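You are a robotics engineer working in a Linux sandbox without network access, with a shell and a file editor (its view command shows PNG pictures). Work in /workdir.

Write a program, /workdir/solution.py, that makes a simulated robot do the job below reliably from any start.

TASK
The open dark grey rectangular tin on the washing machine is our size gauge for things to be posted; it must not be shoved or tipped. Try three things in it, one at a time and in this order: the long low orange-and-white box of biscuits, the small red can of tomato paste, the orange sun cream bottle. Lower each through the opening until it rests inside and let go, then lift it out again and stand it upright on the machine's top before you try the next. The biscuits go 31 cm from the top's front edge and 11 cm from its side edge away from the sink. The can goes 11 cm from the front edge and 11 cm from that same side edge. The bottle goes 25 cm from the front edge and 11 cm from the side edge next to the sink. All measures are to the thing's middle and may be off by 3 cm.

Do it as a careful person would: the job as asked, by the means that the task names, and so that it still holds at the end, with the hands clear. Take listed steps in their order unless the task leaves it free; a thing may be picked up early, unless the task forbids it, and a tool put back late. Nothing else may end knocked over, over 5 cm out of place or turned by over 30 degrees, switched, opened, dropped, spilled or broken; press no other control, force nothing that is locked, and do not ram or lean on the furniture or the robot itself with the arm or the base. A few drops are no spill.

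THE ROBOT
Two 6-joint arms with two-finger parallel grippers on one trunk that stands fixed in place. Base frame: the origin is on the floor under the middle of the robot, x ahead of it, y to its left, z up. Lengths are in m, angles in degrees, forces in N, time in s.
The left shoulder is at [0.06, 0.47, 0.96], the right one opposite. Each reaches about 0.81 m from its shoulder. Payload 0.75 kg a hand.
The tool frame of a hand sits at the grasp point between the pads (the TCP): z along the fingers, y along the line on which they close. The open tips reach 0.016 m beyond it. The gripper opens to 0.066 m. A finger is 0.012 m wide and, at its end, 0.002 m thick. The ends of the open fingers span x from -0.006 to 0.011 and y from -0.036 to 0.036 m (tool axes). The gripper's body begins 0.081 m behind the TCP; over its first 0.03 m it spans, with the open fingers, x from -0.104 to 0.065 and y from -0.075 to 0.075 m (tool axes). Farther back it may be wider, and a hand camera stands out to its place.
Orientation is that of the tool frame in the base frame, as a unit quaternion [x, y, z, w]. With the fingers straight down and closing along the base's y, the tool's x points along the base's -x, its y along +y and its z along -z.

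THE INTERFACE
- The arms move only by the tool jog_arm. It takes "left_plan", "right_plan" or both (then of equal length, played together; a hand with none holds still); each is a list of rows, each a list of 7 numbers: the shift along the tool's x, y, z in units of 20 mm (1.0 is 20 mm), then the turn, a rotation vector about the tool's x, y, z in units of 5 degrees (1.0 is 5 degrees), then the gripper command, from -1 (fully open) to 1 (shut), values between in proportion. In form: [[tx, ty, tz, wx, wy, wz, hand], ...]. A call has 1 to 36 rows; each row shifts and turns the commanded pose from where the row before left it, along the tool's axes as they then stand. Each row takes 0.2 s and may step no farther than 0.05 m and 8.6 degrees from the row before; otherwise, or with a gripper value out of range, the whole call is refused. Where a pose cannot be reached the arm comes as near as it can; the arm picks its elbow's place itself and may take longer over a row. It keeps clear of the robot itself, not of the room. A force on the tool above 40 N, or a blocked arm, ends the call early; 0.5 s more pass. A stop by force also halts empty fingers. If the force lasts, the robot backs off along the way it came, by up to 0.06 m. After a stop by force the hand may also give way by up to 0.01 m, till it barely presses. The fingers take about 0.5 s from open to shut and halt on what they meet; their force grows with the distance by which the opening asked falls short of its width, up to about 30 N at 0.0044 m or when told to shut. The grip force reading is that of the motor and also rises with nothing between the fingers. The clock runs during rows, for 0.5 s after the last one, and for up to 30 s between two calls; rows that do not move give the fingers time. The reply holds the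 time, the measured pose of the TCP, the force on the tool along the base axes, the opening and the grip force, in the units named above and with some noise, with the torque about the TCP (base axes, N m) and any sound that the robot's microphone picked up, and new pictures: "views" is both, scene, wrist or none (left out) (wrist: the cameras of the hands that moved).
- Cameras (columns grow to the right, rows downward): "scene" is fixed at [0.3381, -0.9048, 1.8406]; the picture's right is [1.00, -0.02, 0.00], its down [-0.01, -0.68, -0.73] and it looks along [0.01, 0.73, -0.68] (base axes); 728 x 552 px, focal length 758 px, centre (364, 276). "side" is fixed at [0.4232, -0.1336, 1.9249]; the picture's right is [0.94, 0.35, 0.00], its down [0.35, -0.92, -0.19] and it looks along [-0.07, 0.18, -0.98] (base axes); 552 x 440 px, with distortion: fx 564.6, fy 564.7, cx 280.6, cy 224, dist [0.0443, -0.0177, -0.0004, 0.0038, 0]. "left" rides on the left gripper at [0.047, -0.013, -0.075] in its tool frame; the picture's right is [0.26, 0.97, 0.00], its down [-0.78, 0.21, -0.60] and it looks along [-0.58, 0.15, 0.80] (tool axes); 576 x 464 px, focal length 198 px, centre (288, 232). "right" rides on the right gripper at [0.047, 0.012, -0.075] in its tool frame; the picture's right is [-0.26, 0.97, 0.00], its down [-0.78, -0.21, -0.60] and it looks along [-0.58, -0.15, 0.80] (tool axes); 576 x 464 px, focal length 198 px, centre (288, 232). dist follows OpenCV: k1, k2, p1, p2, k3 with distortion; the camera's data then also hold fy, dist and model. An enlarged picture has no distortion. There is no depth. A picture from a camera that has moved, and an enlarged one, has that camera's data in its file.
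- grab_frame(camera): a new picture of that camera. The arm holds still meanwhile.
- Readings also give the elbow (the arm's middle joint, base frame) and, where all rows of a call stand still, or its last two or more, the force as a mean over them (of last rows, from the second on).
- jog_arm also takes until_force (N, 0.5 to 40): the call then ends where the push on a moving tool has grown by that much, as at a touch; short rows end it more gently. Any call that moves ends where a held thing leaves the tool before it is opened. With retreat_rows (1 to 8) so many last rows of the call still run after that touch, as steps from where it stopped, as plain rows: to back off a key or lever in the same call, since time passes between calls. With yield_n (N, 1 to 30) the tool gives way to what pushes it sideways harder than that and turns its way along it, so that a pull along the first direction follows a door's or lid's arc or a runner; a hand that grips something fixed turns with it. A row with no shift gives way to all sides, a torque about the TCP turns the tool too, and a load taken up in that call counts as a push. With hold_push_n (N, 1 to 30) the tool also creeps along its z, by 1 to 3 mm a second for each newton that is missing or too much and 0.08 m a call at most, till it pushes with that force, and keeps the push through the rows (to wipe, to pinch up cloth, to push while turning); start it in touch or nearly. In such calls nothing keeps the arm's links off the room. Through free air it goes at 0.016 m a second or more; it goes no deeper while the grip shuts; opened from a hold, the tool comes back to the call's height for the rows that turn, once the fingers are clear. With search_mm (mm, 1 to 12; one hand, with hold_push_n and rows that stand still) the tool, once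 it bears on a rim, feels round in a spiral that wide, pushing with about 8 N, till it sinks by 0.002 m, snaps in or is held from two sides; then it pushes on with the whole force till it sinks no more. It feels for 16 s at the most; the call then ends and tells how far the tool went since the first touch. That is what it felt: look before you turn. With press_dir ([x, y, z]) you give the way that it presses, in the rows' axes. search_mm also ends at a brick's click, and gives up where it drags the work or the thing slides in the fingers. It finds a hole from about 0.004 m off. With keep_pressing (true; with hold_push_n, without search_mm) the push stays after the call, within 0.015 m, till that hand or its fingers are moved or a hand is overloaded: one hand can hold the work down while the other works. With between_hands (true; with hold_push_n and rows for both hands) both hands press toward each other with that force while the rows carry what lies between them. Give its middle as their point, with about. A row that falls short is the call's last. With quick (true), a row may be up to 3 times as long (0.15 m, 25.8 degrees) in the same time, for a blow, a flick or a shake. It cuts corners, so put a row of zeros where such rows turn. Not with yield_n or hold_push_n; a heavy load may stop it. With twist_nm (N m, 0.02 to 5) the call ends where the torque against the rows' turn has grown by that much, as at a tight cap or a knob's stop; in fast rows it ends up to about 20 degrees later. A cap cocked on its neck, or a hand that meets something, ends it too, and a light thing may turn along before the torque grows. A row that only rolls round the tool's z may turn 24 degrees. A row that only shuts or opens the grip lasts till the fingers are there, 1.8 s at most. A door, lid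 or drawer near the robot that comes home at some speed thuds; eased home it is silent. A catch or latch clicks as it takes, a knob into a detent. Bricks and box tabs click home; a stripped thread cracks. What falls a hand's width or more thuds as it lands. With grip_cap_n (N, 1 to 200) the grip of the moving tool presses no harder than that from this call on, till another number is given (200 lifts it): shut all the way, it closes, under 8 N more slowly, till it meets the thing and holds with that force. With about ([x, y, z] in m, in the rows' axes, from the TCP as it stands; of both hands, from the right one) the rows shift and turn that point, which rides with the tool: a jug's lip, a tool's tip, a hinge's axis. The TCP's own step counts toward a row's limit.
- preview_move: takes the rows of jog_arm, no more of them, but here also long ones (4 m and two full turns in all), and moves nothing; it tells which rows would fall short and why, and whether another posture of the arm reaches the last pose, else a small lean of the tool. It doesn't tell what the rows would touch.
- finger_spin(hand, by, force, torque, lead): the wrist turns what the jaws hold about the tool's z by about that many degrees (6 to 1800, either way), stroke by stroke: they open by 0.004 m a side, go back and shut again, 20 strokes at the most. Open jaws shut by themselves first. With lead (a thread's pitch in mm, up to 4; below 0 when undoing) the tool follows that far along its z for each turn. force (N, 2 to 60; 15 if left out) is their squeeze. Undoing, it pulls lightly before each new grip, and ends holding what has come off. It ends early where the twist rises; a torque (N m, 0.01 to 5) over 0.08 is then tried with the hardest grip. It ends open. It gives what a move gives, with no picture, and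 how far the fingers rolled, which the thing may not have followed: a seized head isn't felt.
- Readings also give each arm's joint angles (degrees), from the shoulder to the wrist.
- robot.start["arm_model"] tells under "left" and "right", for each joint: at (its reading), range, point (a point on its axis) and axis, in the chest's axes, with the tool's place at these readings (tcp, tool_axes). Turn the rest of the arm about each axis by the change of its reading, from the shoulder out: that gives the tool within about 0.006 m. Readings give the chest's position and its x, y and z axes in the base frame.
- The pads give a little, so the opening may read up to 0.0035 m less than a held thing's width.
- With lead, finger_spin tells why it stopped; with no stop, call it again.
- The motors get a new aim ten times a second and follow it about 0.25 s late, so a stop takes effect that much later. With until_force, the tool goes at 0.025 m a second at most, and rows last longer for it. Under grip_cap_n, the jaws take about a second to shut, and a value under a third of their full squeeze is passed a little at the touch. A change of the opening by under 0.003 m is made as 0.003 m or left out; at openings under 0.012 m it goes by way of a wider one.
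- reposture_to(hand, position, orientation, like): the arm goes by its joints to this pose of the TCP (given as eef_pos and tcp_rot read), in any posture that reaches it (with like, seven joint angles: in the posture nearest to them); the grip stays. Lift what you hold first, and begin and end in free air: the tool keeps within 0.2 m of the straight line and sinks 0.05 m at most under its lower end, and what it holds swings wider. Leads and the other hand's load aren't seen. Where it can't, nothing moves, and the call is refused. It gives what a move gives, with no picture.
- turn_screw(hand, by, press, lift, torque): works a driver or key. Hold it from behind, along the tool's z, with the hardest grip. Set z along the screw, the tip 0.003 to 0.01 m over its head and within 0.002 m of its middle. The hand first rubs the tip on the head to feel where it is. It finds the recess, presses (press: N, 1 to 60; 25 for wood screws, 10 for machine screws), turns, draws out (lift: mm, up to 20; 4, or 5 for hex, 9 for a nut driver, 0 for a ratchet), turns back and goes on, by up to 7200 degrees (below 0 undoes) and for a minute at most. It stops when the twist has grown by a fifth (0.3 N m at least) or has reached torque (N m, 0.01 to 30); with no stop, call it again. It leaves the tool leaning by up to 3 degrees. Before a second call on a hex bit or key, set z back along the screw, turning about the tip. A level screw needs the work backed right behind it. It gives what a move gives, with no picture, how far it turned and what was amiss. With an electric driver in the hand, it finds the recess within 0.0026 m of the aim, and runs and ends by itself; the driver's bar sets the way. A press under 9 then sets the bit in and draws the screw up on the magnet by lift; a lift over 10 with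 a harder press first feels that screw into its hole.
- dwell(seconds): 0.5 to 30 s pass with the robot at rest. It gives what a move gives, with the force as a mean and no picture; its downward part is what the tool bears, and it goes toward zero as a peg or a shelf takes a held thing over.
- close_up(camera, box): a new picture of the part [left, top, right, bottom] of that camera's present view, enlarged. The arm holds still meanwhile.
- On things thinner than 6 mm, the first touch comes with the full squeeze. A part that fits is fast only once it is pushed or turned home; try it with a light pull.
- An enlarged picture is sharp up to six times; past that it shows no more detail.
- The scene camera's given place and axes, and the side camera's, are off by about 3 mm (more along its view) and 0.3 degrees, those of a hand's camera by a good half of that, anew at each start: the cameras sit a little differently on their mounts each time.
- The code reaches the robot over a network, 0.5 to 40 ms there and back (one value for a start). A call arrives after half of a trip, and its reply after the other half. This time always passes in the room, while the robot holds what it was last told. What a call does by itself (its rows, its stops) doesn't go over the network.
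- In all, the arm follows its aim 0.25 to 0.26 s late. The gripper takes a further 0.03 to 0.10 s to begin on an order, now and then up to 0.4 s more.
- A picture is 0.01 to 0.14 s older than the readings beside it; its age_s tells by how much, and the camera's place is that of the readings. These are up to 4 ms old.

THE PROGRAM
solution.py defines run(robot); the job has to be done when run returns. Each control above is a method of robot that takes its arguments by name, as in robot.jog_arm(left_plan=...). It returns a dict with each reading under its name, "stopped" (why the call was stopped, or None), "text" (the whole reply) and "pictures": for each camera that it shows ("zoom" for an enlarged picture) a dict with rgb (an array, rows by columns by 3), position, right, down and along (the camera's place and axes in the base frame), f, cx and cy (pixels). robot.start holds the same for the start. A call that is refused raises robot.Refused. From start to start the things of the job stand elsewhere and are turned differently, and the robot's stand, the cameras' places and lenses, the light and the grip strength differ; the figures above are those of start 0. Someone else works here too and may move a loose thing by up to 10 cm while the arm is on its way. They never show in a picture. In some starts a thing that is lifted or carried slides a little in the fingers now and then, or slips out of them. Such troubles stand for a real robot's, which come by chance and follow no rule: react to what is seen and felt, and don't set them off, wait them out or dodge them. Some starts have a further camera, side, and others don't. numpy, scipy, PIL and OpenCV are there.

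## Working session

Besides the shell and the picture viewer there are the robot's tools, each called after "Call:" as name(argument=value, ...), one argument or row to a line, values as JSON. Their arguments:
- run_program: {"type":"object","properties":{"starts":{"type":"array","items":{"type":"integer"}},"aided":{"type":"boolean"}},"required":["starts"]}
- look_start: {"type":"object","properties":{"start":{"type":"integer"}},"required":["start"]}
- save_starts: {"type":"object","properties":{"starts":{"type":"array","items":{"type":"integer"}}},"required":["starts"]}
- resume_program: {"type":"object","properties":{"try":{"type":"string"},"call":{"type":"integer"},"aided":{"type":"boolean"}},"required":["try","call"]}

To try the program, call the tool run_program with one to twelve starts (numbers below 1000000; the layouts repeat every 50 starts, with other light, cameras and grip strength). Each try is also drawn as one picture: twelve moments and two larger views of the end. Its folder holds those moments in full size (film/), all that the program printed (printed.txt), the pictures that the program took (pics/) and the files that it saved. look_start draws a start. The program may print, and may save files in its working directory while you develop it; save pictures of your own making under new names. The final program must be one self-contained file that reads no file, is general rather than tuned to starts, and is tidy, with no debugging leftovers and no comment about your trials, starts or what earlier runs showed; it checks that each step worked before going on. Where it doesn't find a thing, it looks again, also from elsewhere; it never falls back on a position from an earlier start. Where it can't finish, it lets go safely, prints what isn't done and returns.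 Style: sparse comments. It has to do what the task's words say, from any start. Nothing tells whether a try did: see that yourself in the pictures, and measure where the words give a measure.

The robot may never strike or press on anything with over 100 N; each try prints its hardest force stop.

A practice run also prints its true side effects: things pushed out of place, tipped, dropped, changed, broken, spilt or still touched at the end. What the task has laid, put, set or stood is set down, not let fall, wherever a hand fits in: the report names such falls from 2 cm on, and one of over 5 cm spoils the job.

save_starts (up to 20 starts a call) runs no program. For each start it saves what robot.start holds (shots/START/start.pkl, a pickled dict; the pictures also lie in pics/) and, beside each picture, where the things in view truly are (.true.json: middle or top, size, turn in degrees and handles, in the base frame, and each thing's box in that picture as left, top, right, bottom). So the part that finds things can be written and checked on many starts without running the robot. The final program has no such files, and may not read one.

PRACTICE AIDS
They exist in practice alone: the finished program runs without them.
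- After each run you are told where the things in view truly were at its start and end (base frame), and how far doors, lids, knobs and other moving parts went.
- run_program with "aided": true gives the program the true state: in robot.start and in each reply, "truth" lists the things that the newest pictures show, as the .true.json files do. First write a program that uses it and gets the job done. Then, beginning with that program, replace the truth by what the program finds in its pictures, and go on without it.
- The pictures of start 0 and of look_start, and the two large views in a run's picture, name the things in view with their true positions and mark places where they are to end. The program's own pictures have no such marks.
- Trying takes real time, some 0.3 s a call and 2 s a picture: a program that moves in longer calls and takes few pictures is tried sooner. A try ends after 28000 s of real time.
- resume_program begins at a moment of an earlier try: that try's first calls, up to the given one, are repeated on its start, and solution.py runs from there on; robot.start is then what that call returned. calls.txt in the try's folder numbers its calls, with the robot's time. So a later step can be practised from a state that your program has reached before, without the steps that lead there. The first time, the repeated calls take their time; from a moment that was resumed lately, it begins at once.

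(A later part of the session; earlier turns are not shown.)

Call:
run_program(
  starts=[69,65,75,68,73,57,72,76,51,80,50,54],
  aided=true,
)

```text
start 69: the program ran to its end; ended at 570 s after 218 calls; force stops 0; side effects: biscuits pack was dropped, not set down; box of biscuits was let fall 18 cm into its place; picture: runs/028_start69/film.png
truly, at the start (base frame, m): box of biscuits middle [0.372, 0.156, 0.857], turned -90.0 degrees; dark box top [0.552, -0.016, 0.824], turned -170.0 degrees; washer top top [0.504, 0.024, 0.82], turned 180.0 degrees; tin middle [0.538, -0.204, 0.855], turned 12.0 degrees; sun cream bottle middle [0.356, -0.177, 0.895], turned -61.0 degrees; biscuit tin middle [0.552, -0.016, 0.87], turned -170.0 degrees; washing machine programme dial middle [0.248, 0.009, 0.724], turned to 0.0 degrees (shut 0.0, open 315.0); washing machine soap drawer middle [0.323, 0.202, 0.714], slid to 0.0 (shut 0.0, open 0.15); washing machine cold wash key middle [0.258, -0.108, 0.695], slid to -0.0 (shut 0.0, open 0.003); washing machine no-spin key middle [0.258, -0.144, 0.695], slid to -0.0 (shut 0.0, open 0.003); washing machine start key middle [0.258, -0.18, 0.695], slid to -0.0 (shut 0.0, open 0.003); washing machine power key middle [0.258, -0.216, 0.695], slid to -0.0 (shut 0.0, open 0.003)
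truly, at the end (base frame, m): box of biscuits middle [0.585, 0.008, 0.896], turned 11.0 degrees; dark box top [0.553, -0.013, 0.824], turned -169.0 degrees; washer top top [0.504, 0.024, 0.82], turned 180.0 degrees; tin middle [0.538, -0.204, 0.855], turned 12.0 degrees; sun cream bottle middle [0.356, -0.177, 0.895], turned -61.0 degrees
truly, parts that move: washing machine programme dial turns from 0 (shut) to 315 (open) degrees: 0 at the start, 0 to 0 on the way, 0 at the end; washing machine soap drawer slides from 0 (shut) to 150 (open) mm: 0 at the start, 0 to 0 on the way, 0 at the end; washing machine cold wash key slides from 0 (shut) to 3 (open) mm: -0 at the start, -0 to -0 on the way, -0 at the end; washing machine no-spin key slides from 0 (shut) to 3 (open) mm: -0 at the start, -0 to -0 on the way, -0 at the end; washing machine start key slides from 0 (shut) to 3 (open) mm: -0 at the start, -0 to -0 on the way, -0 at the end; washing machine power key slides from 0 (shut) to 3 (open) mm: -0 at the start, -0 to -0 on the way, -0 at the end; drinking water tap lever turns from 0 (shut) to 80 (open) degrees: 0 at the start, 0 to 0 on the way, 0 at the end
Starting afresh with the biscuits: things stand otherwise than planned for.
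Starting afresh with the biscuits: the biscuits slipped out of the fingers.
Starting afresh with the biscuits: no safe way to take the biscuits.
Starting afresh with the biscuits: no safe way to take the biscuits.
Starting afresh with the biscuits: not everything is to be seen.
Not done: trying the biscuits in the tin and standing it at its place.
Not done: trying the can in the tin and standing it at its place.
Not done: trying the bottle in the tin and standing it at its place.

start 65: the program ran to its end; ended at 556 s after 570 calls; force stops 8, the hardest at 40 N; side effects: none; picture: runs/028_start65/film.png
truly, at the start (base frame, m): box of biscuits middle [0.474, 0.309, 0.857], turned -90.0 degrees; dark box top [0.526, 0.05, 0.824], turned 26.0 degrees; washer top top [0.504, 0.074, 0.82], turned -180.0 degrees; tin middle [0.506, -0.174, 0.855], turned -14.0 degrees; sun cream bottle middle [0.39, -0.174, 0.895], turned -92.0 degrees; biscuit tin middle [0.526, 0.05, 0.87], turned 26.0 degrees; washing machine programme dial middle [0.248, 0.059, 0.724], turned to 0.0 degrees (shut 0.0, open 315.0)
truly, at the end (base frame, m): box of biscuits middle [0.574, 0.255, 0.857], turned -17.0 degrees; dark box top [0.526, 0.05, 0.824], turned 26.0 degrees; washer top top [0.504, 0.074, 0.82], turned -180.0 degrees; tin middle [0.375, 0.254, 0.855], turned 156.0 degrees; sun cream bottle middle [0.515, -0.104, 0.895], turned -10.0 degrees
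truly, parts that move: washing machine programme dial turns from 0 (shut) to 315 (open) degrees: 0 at the start, 0 to 0 on the way, 0 at the end; washing machine soap drawer slides from 0 (shut) to 150 (open) mm: 0 at the start, 0 to 0 on the way, 0 at the end; drinking water tap lever turns from 0 (shut) to 80 (open) degrees: 0 at the start, 0 to 0 on the way, 0 at the end; washing machine cold wash key slides from 0 (shut) to 3 (open) mm: -0 at the start, -0 to -0 on the way, -0 at the end; washing machine no-spin key slides from 0 (shut) to 3 (open) mm: -0 at the start, -0 to -0 on the way, -0 at the end; washing machine start key slides from 0 (shut) to 3 (open) mm: -0 at the start, -0 to -0 on the way, -0 at the end; washing machine power key slides from 0 (shut) to 3 (open) mm: -0 at the start, -0 to -0 on the way, -0 at the end; washer water valve turns from 0 (shut) to 90 (open) degrees: 90 at the start, 90 to 90 on the way, 90 at the end
All three were tried in the tin and stand at their places.

start 75: the program ran to its end; ended at 844 s after 835 calls; force stops 7, the hardest at 40 N; side effects: none; picture: runs/028_start75/film.png
truly, at the start (base frame, m): box of biscuits middle [0.423, 0.197, 0.857], turned -90.0 degrees; dark box top [0.502, 0.02, 0.824], turned 27.0 degrees; washer top top [0.504, 0.074, 0.82], turned 180.0 degrees; tin middle [0.423, -0.174, 0.855], turned -108.0 degrees; sun cream bottle middle [0.285, -0.184, 0.895], turned 8.0 degrees; biscuit tin middle [0.502, 0.02, 0.87], turned 27.0 degrees; washing machine programme dial middle [0.248, 0.059, 0.724], turned to 0.0 degrees (shut 0.0, open 315.0); washing machine soap drawer middle [0.323, 0.252, 0.714], slid to 0.0 (shut 0.0, open 0.15); washing machine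 cold wash key middle [0.258, -0.058, 0.695], slid to -0.0 (shut 0.0, open 0.003)
truly, at the end (base frame, m): box of biscuits middle [0.577, 0.256, 0.857], turned 154.0 degrees; dark box top [0.495, 0.027, 0.824], turned 25.0 degrees; washer top top [0.504, 0.074, 0.82], turned 180.0 degrees; tin middle [0.377, 0.253, 0.855], turned -10.0 degrees; sun cream bottle middle [0.513, -0.104, 0.895], turned 30.0 degrees
truly, parts that move: washing machine programme dial turns from 0 (shut) to 315 (open) degrees: 0 at the start, 0 to 0 on the way, 0 at the end; washing machine soap drawer slides from 0 (shut) to 150 (open) mm: 0 at the start, 0 to 0 on the way, 0 at the end; washing machine cold wash key slides from 0 (shut) to 3 (open) mm: -0 at the start, -0 to -0 on the way, -0 at the end; drinking water tap lever turns from 0 (shut) to 80 (open) degrees: 0 at the start, 0 to 0 on the way, 0 at the end; washer water valve turns from 0 (shut) to 90 (open) degrees: 90 at the start, 90 to 90 on the way, 90 at the end
Starting afresh with the biscuits: the biscuits slipped out of the fingers.
Starting afresh with the biscuits: the biscuits slipped out of the fingers.
Starting afresh with the biscuits: things stand otherwise than planned for.
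All three were tried in the tin and stand at their places.

start 68: the program ran to its end; ended at 570 s after 658 calls; force stops 0; side effects: none; picture: runs/028_start68/film.png
truly, at the start (base frame, m): box of biscuits middle [0.421, 0.261, 0.857], turned -90.0 degrees; dark box top [0.51, -0.006, 0.824], turned -86.0 degrees; washer top top [0.554, 0.024, 0.82], turned 180.0 degrees; tin middle [0.338, -0.111, 0.855], turned 2.0 degrees; sun cream bottle middle [0.336, -0.197, 0.895], turned 173.0 degrees; biscuit tin middle [0.51, -0.006, 0.87], turned -86.0 degrees; washing machine soap drawer middle [0.373, 0.202, 0.714], slid to 0.0 (shut 0.0, open 0.15); washing machine programme dial middle [0.298, 0.009, 0.724], turned to 0.0 degrees (shut 0.0, open 315.0); washing machine cold wash key middle [0.308, -0.108, 0.695], slid to -0.0 (shut 0.0, open 0.003); washing machine no-spin key middle [0.308, -0.144, 0.695], slid to -0.0 (shut 0.0, open 0.003); washing machine start key middle [0.308, -0.18, 0.695], slid to -0.0 (shut 0.0, open 0.003); washing machine power key middle [0.308, -0.216, 0.695], slid to -0.0 (shut 0.0, open 0.003)
truly, at the end (base frame, m): box of biscuits middle [0.622, 0.199, 0.857], turned -23.0 degrees; dark box top [0.508, 0.009, 0.824], turned -87.0 degrees; washer top top [0.554, 0.024, 0.82], turned 180.0 degrees; tin middle [0.424, 0.204, 0.855], turned 36.0 degrees; sun cream bottle middle [0.564, -0.156, 0.895], turned -163.0 degrees
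truly, parts that move: washing machine soap drawer slides from 0 (shut) to 150 (open) mm: 0 at the start, 0 to 0 on the way, 0 at the end; washing machine programme dial turns from 0 (shut) to 315 (open) degrees: 0 at the start, 0 to 0 on the way, 0 at the end; washing machine cold wash key slides from 0 (shut) to 3 (open) mm: -0 at the start, -0 to -0 on the way, -0 at the end; washing machine no-spin key slides from 0 (shut) to 3 (open) mm: -0 at the start, -0 to -0 on the way, -0 at the end; washing machine start key slides from 0 (shut) to 3 (open) mm: -0 at the start, -0 to -0 on the way, -0 at the end; washing machine power key slides from 0 (shut) to 3 (open) mm: -0 at the start, -0 to -0 on the way, -0 at the end; washer water valve turns from 0 (shut) to 90 (open) degrees: 90 at the start, 90 to 90 on the way, 90 at the end; drinking water tap lever turns from 0 (shut) to 80 (open) degrees: 0 at the start, 0 to 0 on the way, 0 at the end
Trying again: the left hand met something 0.026 m early.
Trying again: the left hand met something 0.006 m early.
All three were tried in the tin and stand at their places.

start 73: the program ran to its end; ended at 489 s after 503 calls; force stops 1, the hardest at 40 N; side effects: none; picture: runs/028_start73/film.png
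truly, at the start (base frame, m): box of biscuits middle [0.425, 0.322, 0.857], turned -90.0 degrees; dark box top [0.542, 0.084, 0.824], turned 81.0 degrees; washer top top [0.504, 0.125, 0.82], turned -180.0 degrees; tin middle [0.388, 0.027, 0.855], turned 170.0 degrees; sun cream bottle middle [0.352, -0.101, 0.895], turned 11.0 degrees; biscuit tin middle [0.542, 0.084, 0.87], turned 81.0 degrees; washing machine programme dial middle [0.248, 0.11, 0.724], turned to 0.0 degrees (shut 0.0, open 315.0); washing machine no-spin key middle [0.258, -0.043, 0.695], slid to -0.0 (shut 0.0, open 0.003); washing machine cold wash key middle [0.258, -0.007, 0.695], slid to -0.0 (shut 0.0, open 0.003); washing machine start key middle [0.258, -0.079, 0.695], slid to -0.0 (shut 0.0, open 0.003); washing machine power key middle [0.258, -0.115, 0.695], slid to -0.0 (shut 0.0, open 0.003); washing machine soap drawer middle [0.323, 0.302, 0.714], slid to 0.0 (shut 0.0, open 0.15)
truly, at the end (base frame, m): box of biscuits middle [0.573, 0.305, 0.857], turned -23.0 degrees; dark box top [0.542, 0.084, 0.824], turned 81.0 degrees; washer top top [0.504, 0.125, 0.82], turned -180.0 degrees; tin middle [0.376, 0.304, 0.855], turned -180.0 degrees; sun cream bottle middle [0.511, -0.056, 0.895], turned 7.0 degrees
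truly, parts that move: washing machine programme dial turns from 0 (shut) to 315 (open) degrees: 0 at the start, 0 to 0 on the way, 0 at the end; washing machine no-spin key slides from 0 (shut) to 3 (open) mm: -0 at the start, -0 to -0 on the way, -0 at the end; washing machine cold wash key slides from 0 (shut) to 3 (open) mm: -0 at the start, -0 to -0 on the way, -0 at the end; washing machine start key slides from 0 (shut) to 3 (open) mm: -0 at the start, -0 to -0 on the way, -0 at the end; washing machine power key slides from 0 (shut) to 3 (open) mm: -0 at the start, -0 to -0 on the way, -0 at the end; washing machine soap drawer slides from 0 (shut) to 150 (open) mm: 0 at the start, 0 to 0 on the way, 0 at the end; washer water valve turns from 0 (shut) to 90 (open) degrees: 90 at the start, 90 to 90 on the way, 90 at the end; drinking water tap lever turns from 0 (shut) to 80 (open) degrees: 0 at the start, 0 to 0 on the way, 0 at the end
All three were tried in the tin and stand at their places.

start 57: the program ran to its end; ended at 547 s after 574 calls; force stops 15, the hardest at 40 N; side effects: none; picture: runs/028_start57/film.png
truly, at the start (base frame, m): box of biscuits middle [0.421, 0.337, 0.857], turned -90.0 degrees; dark box top [0.532, 0.115, 0.824], turned 19.0 degrees; washer top top [0.504, 0.124, 0.82], turned 180.0 degrees; tin middle [0.609, -0.113, 0.855], turned 74.0 degrees; sun cream bottle middle [0.301, -0.143, 0.895], turned -50.0 degrees; biscuit tin middle [0.532, 0.115, 0.87], turned 19.0 degrees; washing machine start key middle [0.258, -0.08, 0.695], slid to -0.0 (shut 0.0, open 0.003); washing machine no-spin key middle [0.258, -0.044, 0.695], slid to -0.0 (shut 0.0, open 0.003); washing machine power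 key middle [0.258, -0.116, 0.695], slid to -0.0 (shut 0.0, open 0.003); washing machine cold wash key middle [0.258, -0.008, 0.695], slid to -0.0 (shut 0.0, open 0.003); washing machine programme dial middle [0.248, 0.109, 0.724], turned to 0.0 degrees (shut 0.0, open 315.0); drinking water tap lever middle [0.535, -0.37, 0.926], turned to 0.0 degrees (shut 0.0, open 80.0)
truly, at the end (base frame, m): box of biscuits middle [0.569, 0.304, 0.857], turned -29.0 degrees; dark box top [0.532, 0.115, 0.824], turned 19.0 degrees; washer top top [0.504, 0.124, 0.82], turned 180.0 degrees; tin middle [0.376, 0.303, 0.855], turned -146.0 degrees; sun cream bottle middle [0.515, -0.052, 0.895], turned -31.0 degrees; washing machine programme dial middle [0.248, 0.109, 0.724], turned to 0.0 degrees (shut 0.0, open 315.0)
truly, parts that move: washing machine start key slides from 0 (shut) to 3 (open) mm: -0 at the start, -0 to -0 on the way, -0 at the end; washing machine no-spin key slides from 0 (shut) to 3 (open) mm: -0 at the start, -0 to -0 on the way, -0 at the end; washing machine power key slides from 0 (shut) to 3 (open) mm: -0 at the start, -0 to -0 on the way, -0 at the end; washing machine cold wash key slides from 0 (shut) to 3 (open) mm: -0 at the start, -0 to -0 on the way, -0 at the end; washing machine programme dial turns from 0 (shut) to 315 (open) degrees: 0 at the start, 0 to 0 on the way, 0 at the end; drinking water tap lever turns from 0 (shut) to 80 (open) degrees: 0 at the start, 0 to 0 on the way, 0 at the end; washing machine soap drawer slides from 0 (shut) to 150 (open) mm: 0 at the start, 0 to 0 on the way, 0 at the end; washer water valve turns from 0 (shut) to 90 (open) degrees: 90 at the start, 90 to 90 on the way, 90 at the end
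All three were tried in the tin and stand at their places.

start 72: the program ran to its end; ended at 649 s after 593 calls; force stops 0; side effects: none; picture: runs/028_start72/film.png
truly, at the start (base frame, m): box of biscuits middle [0.507, 0.351, 0.857], turned -90.0 degrees; dark box top [0.337, 0.194, 0.824], turned 179.0 degrees; washer top top [0.504, 0.125, 0.82], turned -180.0 degrees; tin middle [0.454, -0.037, 0.855], turned 114.0 degrees; sun cream bottle middle [0.335, -0.077, 0.895], turned 124.0 degrees; biscuit tin middle [0.337, 0.194, 0.87], turned 179.0 degrees; drinking water tap lever middle [0.535, -0.37, 0.926], turned to 0.0 degrees (shut 0.0, open 80.0); washing machine programme dial middle [0.248, 0.11, 0.724], turned to 0.0 degrees (shut 0.0, open 315.0); washing machine soap drawer middle [0.323, 0.302, 0.714], slid to 0.0 (shut 0.0, open 0.15)
truly, at the end (base frame, m): box of biscuits middle [0.571, 0.314, 0.857], turned 146.0 degrees; dark box top [0.337, 0.195, 0.824], turned 180.0 degrees; washer top top [0.504, 0.125, 0.82], turned -180.0 degrees; tin middle [0.377, 0.31, 0.855], turned 118.0 degrees; sun cream bottle middle [0.513, -0.049, 0.895], turned 156.0 degrees; biscuit tin middle [0.337, 0.195, 0.87], turned 180.0 degrees
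truly, parts that move: drinking water tap lever turns from 0 (shut) to 80 (open) degrees: 0 at the start, 0 to 0 on the way, 0 at the end; washing machine programme dial turns from 0 (shut) to 315 (open) degrees: 0 at the start, 0 to 0 on the way, 0 at the end; washing machine soap drawer slides from 0 (shut) to 150 (open) mm: 0 at the start, 0 to 0 on the way, 0 at the end; washing machine no-spin key slides from 0 (shut) to 3 (open) mm: -0 at the start, -0 to -0 on the way, -0 at the end; washing machine start key slides from 0 (shut) to 3 (open) mm: -0 at the start, -0 to -0 on the way, -0 at the end; washing machine cold wash key slides from 0 (shut) to 3 (open) mm: -0 at the start, -0 to -0 on the way, -0 at the end; washing machine power key slides from 0 (shut) to 3 (open) mm: -0 at the start, -0 to -0 on the way, -0 at the end; washer water valve turns from 0 (shut) to 90 (open) degrees: 90 at the start, 90 to 90 on the way, 90 at the end
Starting afresh with the biscuits: the biscuits slipped out of the fingers.
Starting afresh with the can: the can slipped out of the fingers.
All three were tried in the tin and stand at their places.

start 76: the program ran to its end; ended at 566 s after 579 calls; force stops 0; side effects: none; picture: runs/028_start76/film.png
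truly, at the start (base frame, m): box of biscuits middle [0.479, 0.305, 0.857], turned -90.0 degrees; dark box top [0.425, 0.096, 0.824], turned -87.0 degrees; washer top top [0.554, 0.125, 0.82], turned -180.0 degrees; tin middle [0.583, 0.023, 0.855], turned 153.0 degrees; sun cream bottle middle [0.336, -0.092, 0.895], turned 138.0 degrees; biscuit tin middle [0.425, 0.096, 0.87], turned -87.0 degrees; drinking water tap lever middle [0.585, -0.37, 0.926], turned to 0.0 degrees (shut 0.0, open 80.0); washing machine programme dial middle [0.298, 0.11, 0.724], turned to 0.0 degrees (shut 0.0, open 315.0); washing machine soap drawer middle [0.373, 0.302, 0.714], slid to 0.0 (shut 0.0, open 0.15)
truly, at the end (base frame, m): box of biscuits middle [0.621, 0.302, 0.857], turned 10.0 degrees; dark box top [0.425, 0.096, 0.824], turned -87.0 degrees; washer top top [0.554, 0.125, 0.82], turned -180.0 degrees; tin middle [0.423, 0.303, 0.855], turned -87.0 degrees; sun cream bottle middle [0.563, -0.056, 0.895], turned 160.0 degrees; biscuit tin middle [0.425, 0.096, 0.87], turned -87.0 degrees
truly, parts that move: drinking water tap lever turns from 0 (shut) to 80 (open) degrees: 0 at the start, 0 to 0 on the way, 0 at the end; washing machine programme dial turns from 0 (shut) to 315 (open) degrees: 0 at the start, 0 to 0 on the way, 0 at the end; washing machine soap drawer slides from 0 (shut) to 150 (open) mm: 0 at the start, 0 to 0 on the way, 0 at the end; washing machine cold wash key slides from 0 (shut) to 3 (open) mm: -0 at the start, -0 to -0 on the way, -0 at the end; washing machine no-spin key slides from 0 (shut) to 3 (open) mm: -0 at the start, -0 to -0 on the way, -0 at the end; washing machine start key slides from 0 (shut) to 3 (open) mm: -0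 at the start, -0 to -0 on the way, -0 at the end; washing machine power key slides from 0 (shut) to 3 (open) mm: -0 at the start, -0 to -0 on the way, -0 at the end; washer water valve turns from 0 (shut) to 90 (open) degrees: 90 at the start, 90 to 90 on the way, 90 at the end
All three were tried in the tin and stand at their places.

start 51: the program ran to its end; ended at 549 s after 573 calls; force stops 2, the hardest at 40 N; side effects: none; picture: runs/028_start51/film.png
truly, at the start (base frame, m): box of biscuits middle [0.464, 0.308, 0.857], turned -90.0 degrees; dark box top [0.489, 0.107, 0.824], turned -109.0 degrees; washer top top [0.504, 0.124, 0.82], turned 180.0 degrees; tin middle [0.533, -0.076, 0.855], turned 89.0 degrees; sun cream bottle middle [0.44, -0.06, 0.895], turned 13.0 degrees; biscuit tin middle [0.489, 0.107, 0.87], turned -109.0 degrees; washing machine soap drawer middle [0.323, 0.302, 0.714], slid to 0.0 (shut 0.0, open 0.15); washing machine start key middle [0.258, -0.08, 0.695], slid to -0.0 (shut 0.0, open 0.003); washing machine cold wash key middle [0.258, -0.008, 0.695], slid to -0.0 (shut 0.0, open 0.003); washing machine programme dial middle [0.248, 0.109, 0.724], turned to 0.0 degrees (shut 0.0, open 315.0); washing machine power key middle [0.258, -0.116, 0.695], slid to -0.0 (shut 0.0, open 0.003); box of cocoa middle [0.685, 0.12, 0.877], turned 180.0 degrees; drinking water tap lever middle [0.535, -0.37, 0.926], turned to 0.0 degrees (shut 0.0, open 80.0)
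truly, at the end (base frame, m): box of biscuits middle [0.575, 0.305, 0.857], turned -19.0 degrees; dark box top [0.489, 0.107, 0.824], turned -109.0 degrees; washer top top [0.504, 0.124, 0.82], turned 180.0 degrees; tin middle [0.375, 0.304, 0.855], turned 84.0 degrees; sun cream bottle middle [0.517, -0.054, 0.895], turned 15.0 degrees; washing machine programme dial middle [0.248, 0.109, 0.724], turned to 0.0 degrees (shut 0.0, open 315.0)
truly, parts that move: washing machine soap drawer slides from 0 (shut) to 150 (open) mm: 0 at the start, 0 to 0 on the way, 0 at the end; washing machine start key slides from 0 (shut) to 3 (open) mm: -0 at the start, -0 to -0 on the way, -0 at the end; washing machine cold wash key slides from 0 (shut) to 3 (open) mm: -0 at the start, -0 to -0 on the way, -0 at the end; washing machine programme dial turns from 0 (shut) to 315 (open) degrees: 0 at the start, 0 to 0 on the way, 0 at the end; washing machine power key slides from 0 (shut) to 3 (open) mm: -0 at the start, -0 to -0 on the way, -0 at the end; drinking water tap lever turns from 0 (shut) to 80 (open) degrees: 0 at the start, 0 to 0 on the way, 0 at the end; washing machine no-spin key slides from 0 (shut) to 3 (open) mm: -0 at the start, -0 to -0 on the way, -0 at the end; washer water valve turns from 0 (shut) to 90 (open) degrees: 90 at the start, 90 to 90 on the way, 90 at the end
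All three were tried in the tin and stand at their places.

start 80: the program ran to its end; ended at 530 s after 577 calls; force stops 3, the hardest at 40 N; side effects: none; picture: runs/028_start80/film.png
truly, at the start (base frame, m): box of biscuits middle [0.423, 0.244, 0.857], turned -90.0 degrees; dark box top [0.493, 0.02, 0.824], turned 164.0 degrees; washer top top [0.554, 0.024, 0.82], turned -180.0 degrees; tin middle [0.602, -0.12, 0.855], turned -140.0 degrees; sun cream bottle middle [0.37, -0.192, 0.895], turned 118.0 degrees; biscuit tin middle [0.493, 0.02, 0.87], turned 164.0 degrees; washing machine programme dial middle [0.298, 0.01, 0.724], turned to 0.0 degrees (shut 0.0, open 315.0); washing machine soap drawer middle [0.373, 0.202, 0.714], slid to 0.0 (shut 0.0, open 0.15); washing machine cold wash key middle [0.308, -0.107, 0.695], slid to -0.0 (shut 0.0, open 0.003); washing machine no-spin key middle [0.308, -0.144, 0.695], slid to -0.0 (shut 0.0, open 0.003); washing machine start key middle [0.308, -0.179, 0.695], slid to -0.0 (shut 0.0, open 0.003); washing machine power key middle [0.308, -0.216, 0.695], slid to -0.0 (shut 0.0, open 0.003)
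truly, at the end (base frame, m): box of biscuits middle [0.623, 0.211, 0.857], turned -34.0 degrees; dark box top [0.493, 0.019, 0.824], turned 163.0 degrees; washer top top [0.554, 0.024, 0.82], turned -180.0 degrees; tin middle [0.424, 0.209, 0.855], turned 139.0 degrees; sun cream bottle middle [0.564, -0.151, 0.895], turned 131.0 degrees
truly, parts that move: washing machine programme dial turns from 0 (shut) to 315 (open) degrees: 0 at the start, 0 to 0 on the way, 0 at the end; washing machine soap drawer slides from 0 (shut) to 150 (open) mm: 0 at the start, 0 to 0 on the way, 0 at the end; washing machine cold wash key slides from 0 (shut) to 3 (open) mm: -0 at the start, -0 to -0 on the way, -0 at the end; washing machine no-spin key slides from 0 (shut) to 3 (open) mm: -0 at the start, -0 to -0 on the way, -0 at the end; washing machine start key slides from 0 (shut) to 3 (open) mm: -0 at the start, -0 to -0 on the way, -0 at the end; washing machine power key slides from 0 (shut) to 3 (open) mm: -0 at the start, -0 to -0 on the way, -0 at the end; drinking water tap lever turns from 0 (shut) to 80 (open) degrees: 0 at the start, 0 to 0 on the way, 0 at the end; washer water valve turns from 0 (shut) to 90 (open) degrees: 90 at the start, 90 to 90 on the way, 90 at the end
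All three were tried in the tin and stand at their places.

start 50: the program ran to its end; ended at 469 s after 509 calls; force stops 1, the hardest at 40 N; side effects: none; picture: runs/028_start50/film.png
truly, at the start (base frame, m): box of biscuits middle [0.48, 0.264, 0.857], turned -90.0 degrees; dark box top [0.355, 0.076, 0.824], turned 178.0 degrees; washer top top [0.504, 0.074, 0.82], turned 180.0 degrees; tin middle [0.505, -0.171, 0.855], turned 127.0 degrees; sun cream bottle middle [0.406, -0.148, 0.895], turned -48.0 degrees; biscuit tin middle [0.355, 0.076, 0.87], turned 178.0 degrees; washing machine soap drawer middle [0.323, 0.252, 0.714], slid to 0.0 (shut 0.0, open 0.15); washing machine programme dial middle [0.248, 0.059, 0.724], turned to 0.0 degrees (shut 0.0, open 315.0); washing machine cold wash key middle [0.258, -0.058, 0.695], slid to -0.0 (shut 0.0, open 0.003); washing machine no-spin key middle [0.258, -0.094, 0.695], slid to -0.0 (shut 0.0, open 0.003); washing machine start key middle [0.258, -0.13, 0.695], slid to -0.0 (shut 0.0, open 0.003); washing machine power key middle [0.258, -0.166, 0.695], slid to -0.0 (shut 0.0, open 0.003)
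truly, at the end (base frame, m): box of biscuits middle [0.574, 0.252, 0.857], turned 9.0 degrees; dark box top [0.355, 0.076, 0.824], turned 178.0 degrees; washer top top [0.504, 0.074, 0.82], turned 180.0 degrees; tin middle [0.376, 0.254, 0.855], turned -40.0 degrees; sun cream bottle middle [0.511, -0.109, 0.895], turned -22.0 degrees; biscuit tin middle [0.355, 0.076, 0.87], turned 178.0 degrees
truly, parts that move: washing machine soap drawer slides from 0 (shut) to 150 (open) mm: 0 at the start, 0 to 0 on the way, 0 at the end; washing machine programme dial turns from 0 (shut) to 315 (open) degrees: 0 at the start, 0 to 0 on the way, 0 at the end; washing machine cold wash key slides from 0 (shut) to 3 (open) mm: -0 at the start, -0 to -0 on the way, -0 at the end; washing machine no-spin key slides from 0 (shut) to 3 (open) mm: -0 at the start, -0 to -0 on the way, -0 at the end; washing machine start key slides from 0 (shut) to 3 (open) mm: -0 at the start, -0 to -0 on the way, -0 at the end; washing machine power key slides from 0 (shut) to 3 (open) mm: -0 at the start, -0 to -0 on the way, -0 at the end; washer water valve turns from 0 (shut) to 90 (open) degrees: 90 at the start, 90 to 90 on the way, 90 at the end; drinking water tap lever turns from 0 (shut) to 80 (open) degrees: 0 at the start, 0 to 0 on the way, 0 at the end
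All three were tried in the tin and stand at their places.

start 54: the program ran to its end; ended at 553 s after 517 calls; force stops 0; side effects: none; picture: runs/028_start54/film.png
truly, at the start (base frame, m): box of biscuits middle [0.49, 0.342, 0.857], turned -90.0 degrees; dark box top [0.375, 0.087, 0.824], turned 175.0 degrees; washer top top [0.554, 0.125, 0.82], turned -180.0 degrees; tin middle [0.361, -0.033, 0.855], turned -150.0 degrees; sun cream bottle middle [0.362, -0.127, 0.895], turned 75.0 degrees; biscuit tin middle [0.375, 0.087, 0.87], turned 175.0 degrees; washing machine start key middle [0.308, -0.079, 0.695], slid to -0.0 (shut 0.0, open 0.003); washing machine no-spin key middle [0.308, -0.043, 0.695], slid to -0.0 (shut 0.0, open 0.003); washing machine power key middle [0.308, -0.115, 0.695], slid to -0.0 (shut 0.0, open 0.003); washing machine cold wash key middle [0.308, -0.007, 0.695], slid to -0.0 (shut 0.0, open 0.003); washing machine programme dial middle [0.298, 0.11, 0.724], turned to 0.0 degrees (shut 0.0, open 315.0); washing machine soap drawer middle [0.373, 0.302, 0.714], slid to 0.0 (shut 0.0, open 0.15)
truly, at the end (base frame, m): box of biscuits middle [0.622, 0.305, 0.857], turned 111.0 degrees; dark box top [0.375, 0.087, 0.824], turned 175.0 degrees; washer top top [0.554, 0.125, 0.82], turned -180.0 degrees; tin middle [0.423, 0.303, 0.855], turned -74.0 degrees; sun cream bottle middle [0.564, -0.053, 0.895], turned 55.0 degrees; biscuit tin middle [0.375, 0.087, 0.87], turned 175.0 degrees
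truly, parts that move: washing machine start key slides from 0 (shut) to 3 (open) mm: -0 at the start, -0 to -0 on the way, -0 at the end; washing machine no-spin key slides from 0 (shut) to 3 (open) mm: -0 at the start, -0 to -0 on the way, -0 at the end; washing machine power key slides from 0 (shut) to 3 (open) mm: -0 at the start, -0 to -0 on the way, -0 at the end; washing machine cold wash key slides from 0 (shut) to 3 (open) mm: -0 at the start, -0 to -0 on the way, -0 at the end; washing machine programme dial turns from 0 (shut) to 315 (open) degrees: 0 at the start, 0 to 0 on the way, 0 at the end; washing machine soap drawer slides from 0 (shut) to 150 (open) mm: 0 at the start, 0 to 0 on the way, 0 at the end; drinking water tap lever turns from 0 (shut) to 80 (open) degrees: 0 at the start, 0 to 0 on the way, 0 at the end; washer water valve turns from 0 (shut) to 90 (open) degrees: 90 at the start, 90 to 90 on the way, 90 at the end
Starting afresh with the biscuits: things stand otherwise than planned for.
All three were tried in the tin and stand at their places.
```

```bash
cd /workdir && python3 summ.py 028
```

```text
== 028_start50 stops 1 lean err [4.1 3.4 3.2] xy 4.3 bis>tL11 bis>gL12 can>tR8 can>gL2 bot>tR3 bot>gR3
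== 028_start51 stops 2 lean err [3.7 3.7 2.6] xy 3.8 bis>tL12 bis>gL12 can>hR9 can>tL2 can>gL1 bot>tL3 bot>gL4
== 028_start54 stops 0 lean err [2.5 2.4 2.2] xy 3.4 bis>tL12 bis>tL12 bis>gL13 can>tL5 can>gL1 bot>tL4 bot>gR4
SAY c25 Starting afresh with the biscuits: things stand otherwise than planned for. (look 3)
== 028_start57 stops 13 lean err [3.6 3.  1. ] xy 3.4 bis>tL14 bis>gL13 can>hR5 can>tL2 can>gL2 bot>tL4 bot>gL4
== 028_start65 stops 8 lean err [1.8 1.7 1.5] xy 2.2 bis>tL28 bis>gL25 can>hR4 can>tL5 can>gL5 bot>tR5 bot>gR4
== 028_start68 stops 0 lean err [3.  2.8 1.8] xy 3.0 bis>tL20 bis>tL18 bis>gL23 can>tL12 can>gL13 bot>tR4 bot>gR4
   tin moved by look 9: ([0.508, 0.006, 0.87], -88.0)
SAY c75 Trying again: the left hand met something 0.026 m early. (look 9)
   tin moved by look 10: ([0.508, 0.008, 0.87], -87.0)
SAY c130 Trying again: the left hand met something 0.006 m early. (look 16)
== 028_start69 stops 0 lean err [0.6 0.4 0.4] xy 2.2 bis>hL2 bis>hL2 bis>tR22 bis>hR4009 bis>hR4014
SAY c30 Starting afresh with the biscuits: things stand otherwise than planned for. (look 4)
SAY c132 Starting afresh with the biscuits: the biscuits slipped out of the fingers. (look 16)
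   tin moved by look 17: ([0.553, -0.013, 0.87], -169.0)
   FALLEN biscuits in tin frame [-9.8 -3.7 -9.6] axis [ -5.3 -93.8  34.2] true tilt 90 cpu 7
SAY c161 Starting afresh with the biscuits: no safe way to take the biscuits. (look 21)
   FALLEN biscuits in tin frame [-9.9 -3.9 -9.5] axis [ -5.4 -93.7  34.4] true tilt 90 cpu 6
SAY c176 Starting afresh with the biscuits: no safe way to take the biscuits. (look 24)
SAY c216 Starting afresh with the biscuits: not everything is to be seen. (look 31)
SAY c218 Not done: trying the biscuits in the tin and standing it at its place. (look 31)
SAY c218 Not done: trying the can in the tin and standing it at its place. (look 31)
SAY c218 Not done: trying the bottle in the tin and standing it at its place. (look 31)
== 028_start72 stops 0 lean err [3.5 3.  1.3] xy 2.6 bis>tL12 bis>gL12 bis>gL25 can>tL8 can>gL3 can>gL2 bot>tL3 bot>gL4
SAY c124 Starting afresh with the biscuits: the biscuits slipped out of the fingers. (look 15)
SAY c331 Starting afresh with the can: the can slipped out of the fingers. (look 41)
== 028_start73 stops 1 lean err [3.8 3.5 1.9] xy 7.0 bis>tL19 bis>gL17 can>tL4 can>gL4 bot>tL3 bot>gL5
== 028_start75 stops 7 lean err [2.3 2.1 1.1] xy 2.7 bis>hL4 bis>tR23 bis>tR25 bis>hR26 bis>hR96 bis>gL9 bis>gL2 can>hR2 can>tL4 can>gL3 bot>tL4 bot>gR4
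SAY c119 Starting afresh with the biscuits: the biscuits slipped out of the fingers. (look 14)
SAY c260 Starting afresh with the biscuits: the biscuits slipped out of the fingers. (look 31)
   tin moved by look 32: ([0.499, 0.018, 0.87], 26.0)
   tin moved by look 37: ([0.498, 0.022, 0.87], 26.0)
   tin moved by look 38: ([0.495, 0.027, 0.87], 25.0)
SAY c371 Starting afresh with the biscuits: things stand otherwise than planned for. (look 45)
== 028_start76 stops 0 lean err [3.3 3.2 2.4] xy 2.3 bis>tL11 bis>gL12 can>hR11 can>tL7 can>gL1 bot>tL3 bot>gR4
== 028_start80 stops 3 lean err [2.9 2.4 1.2] xy 2.3 bis>tL16 bis>gL17 can>hR4 can>tL10 can>gL12 bot>tR4 bot>gR4
```

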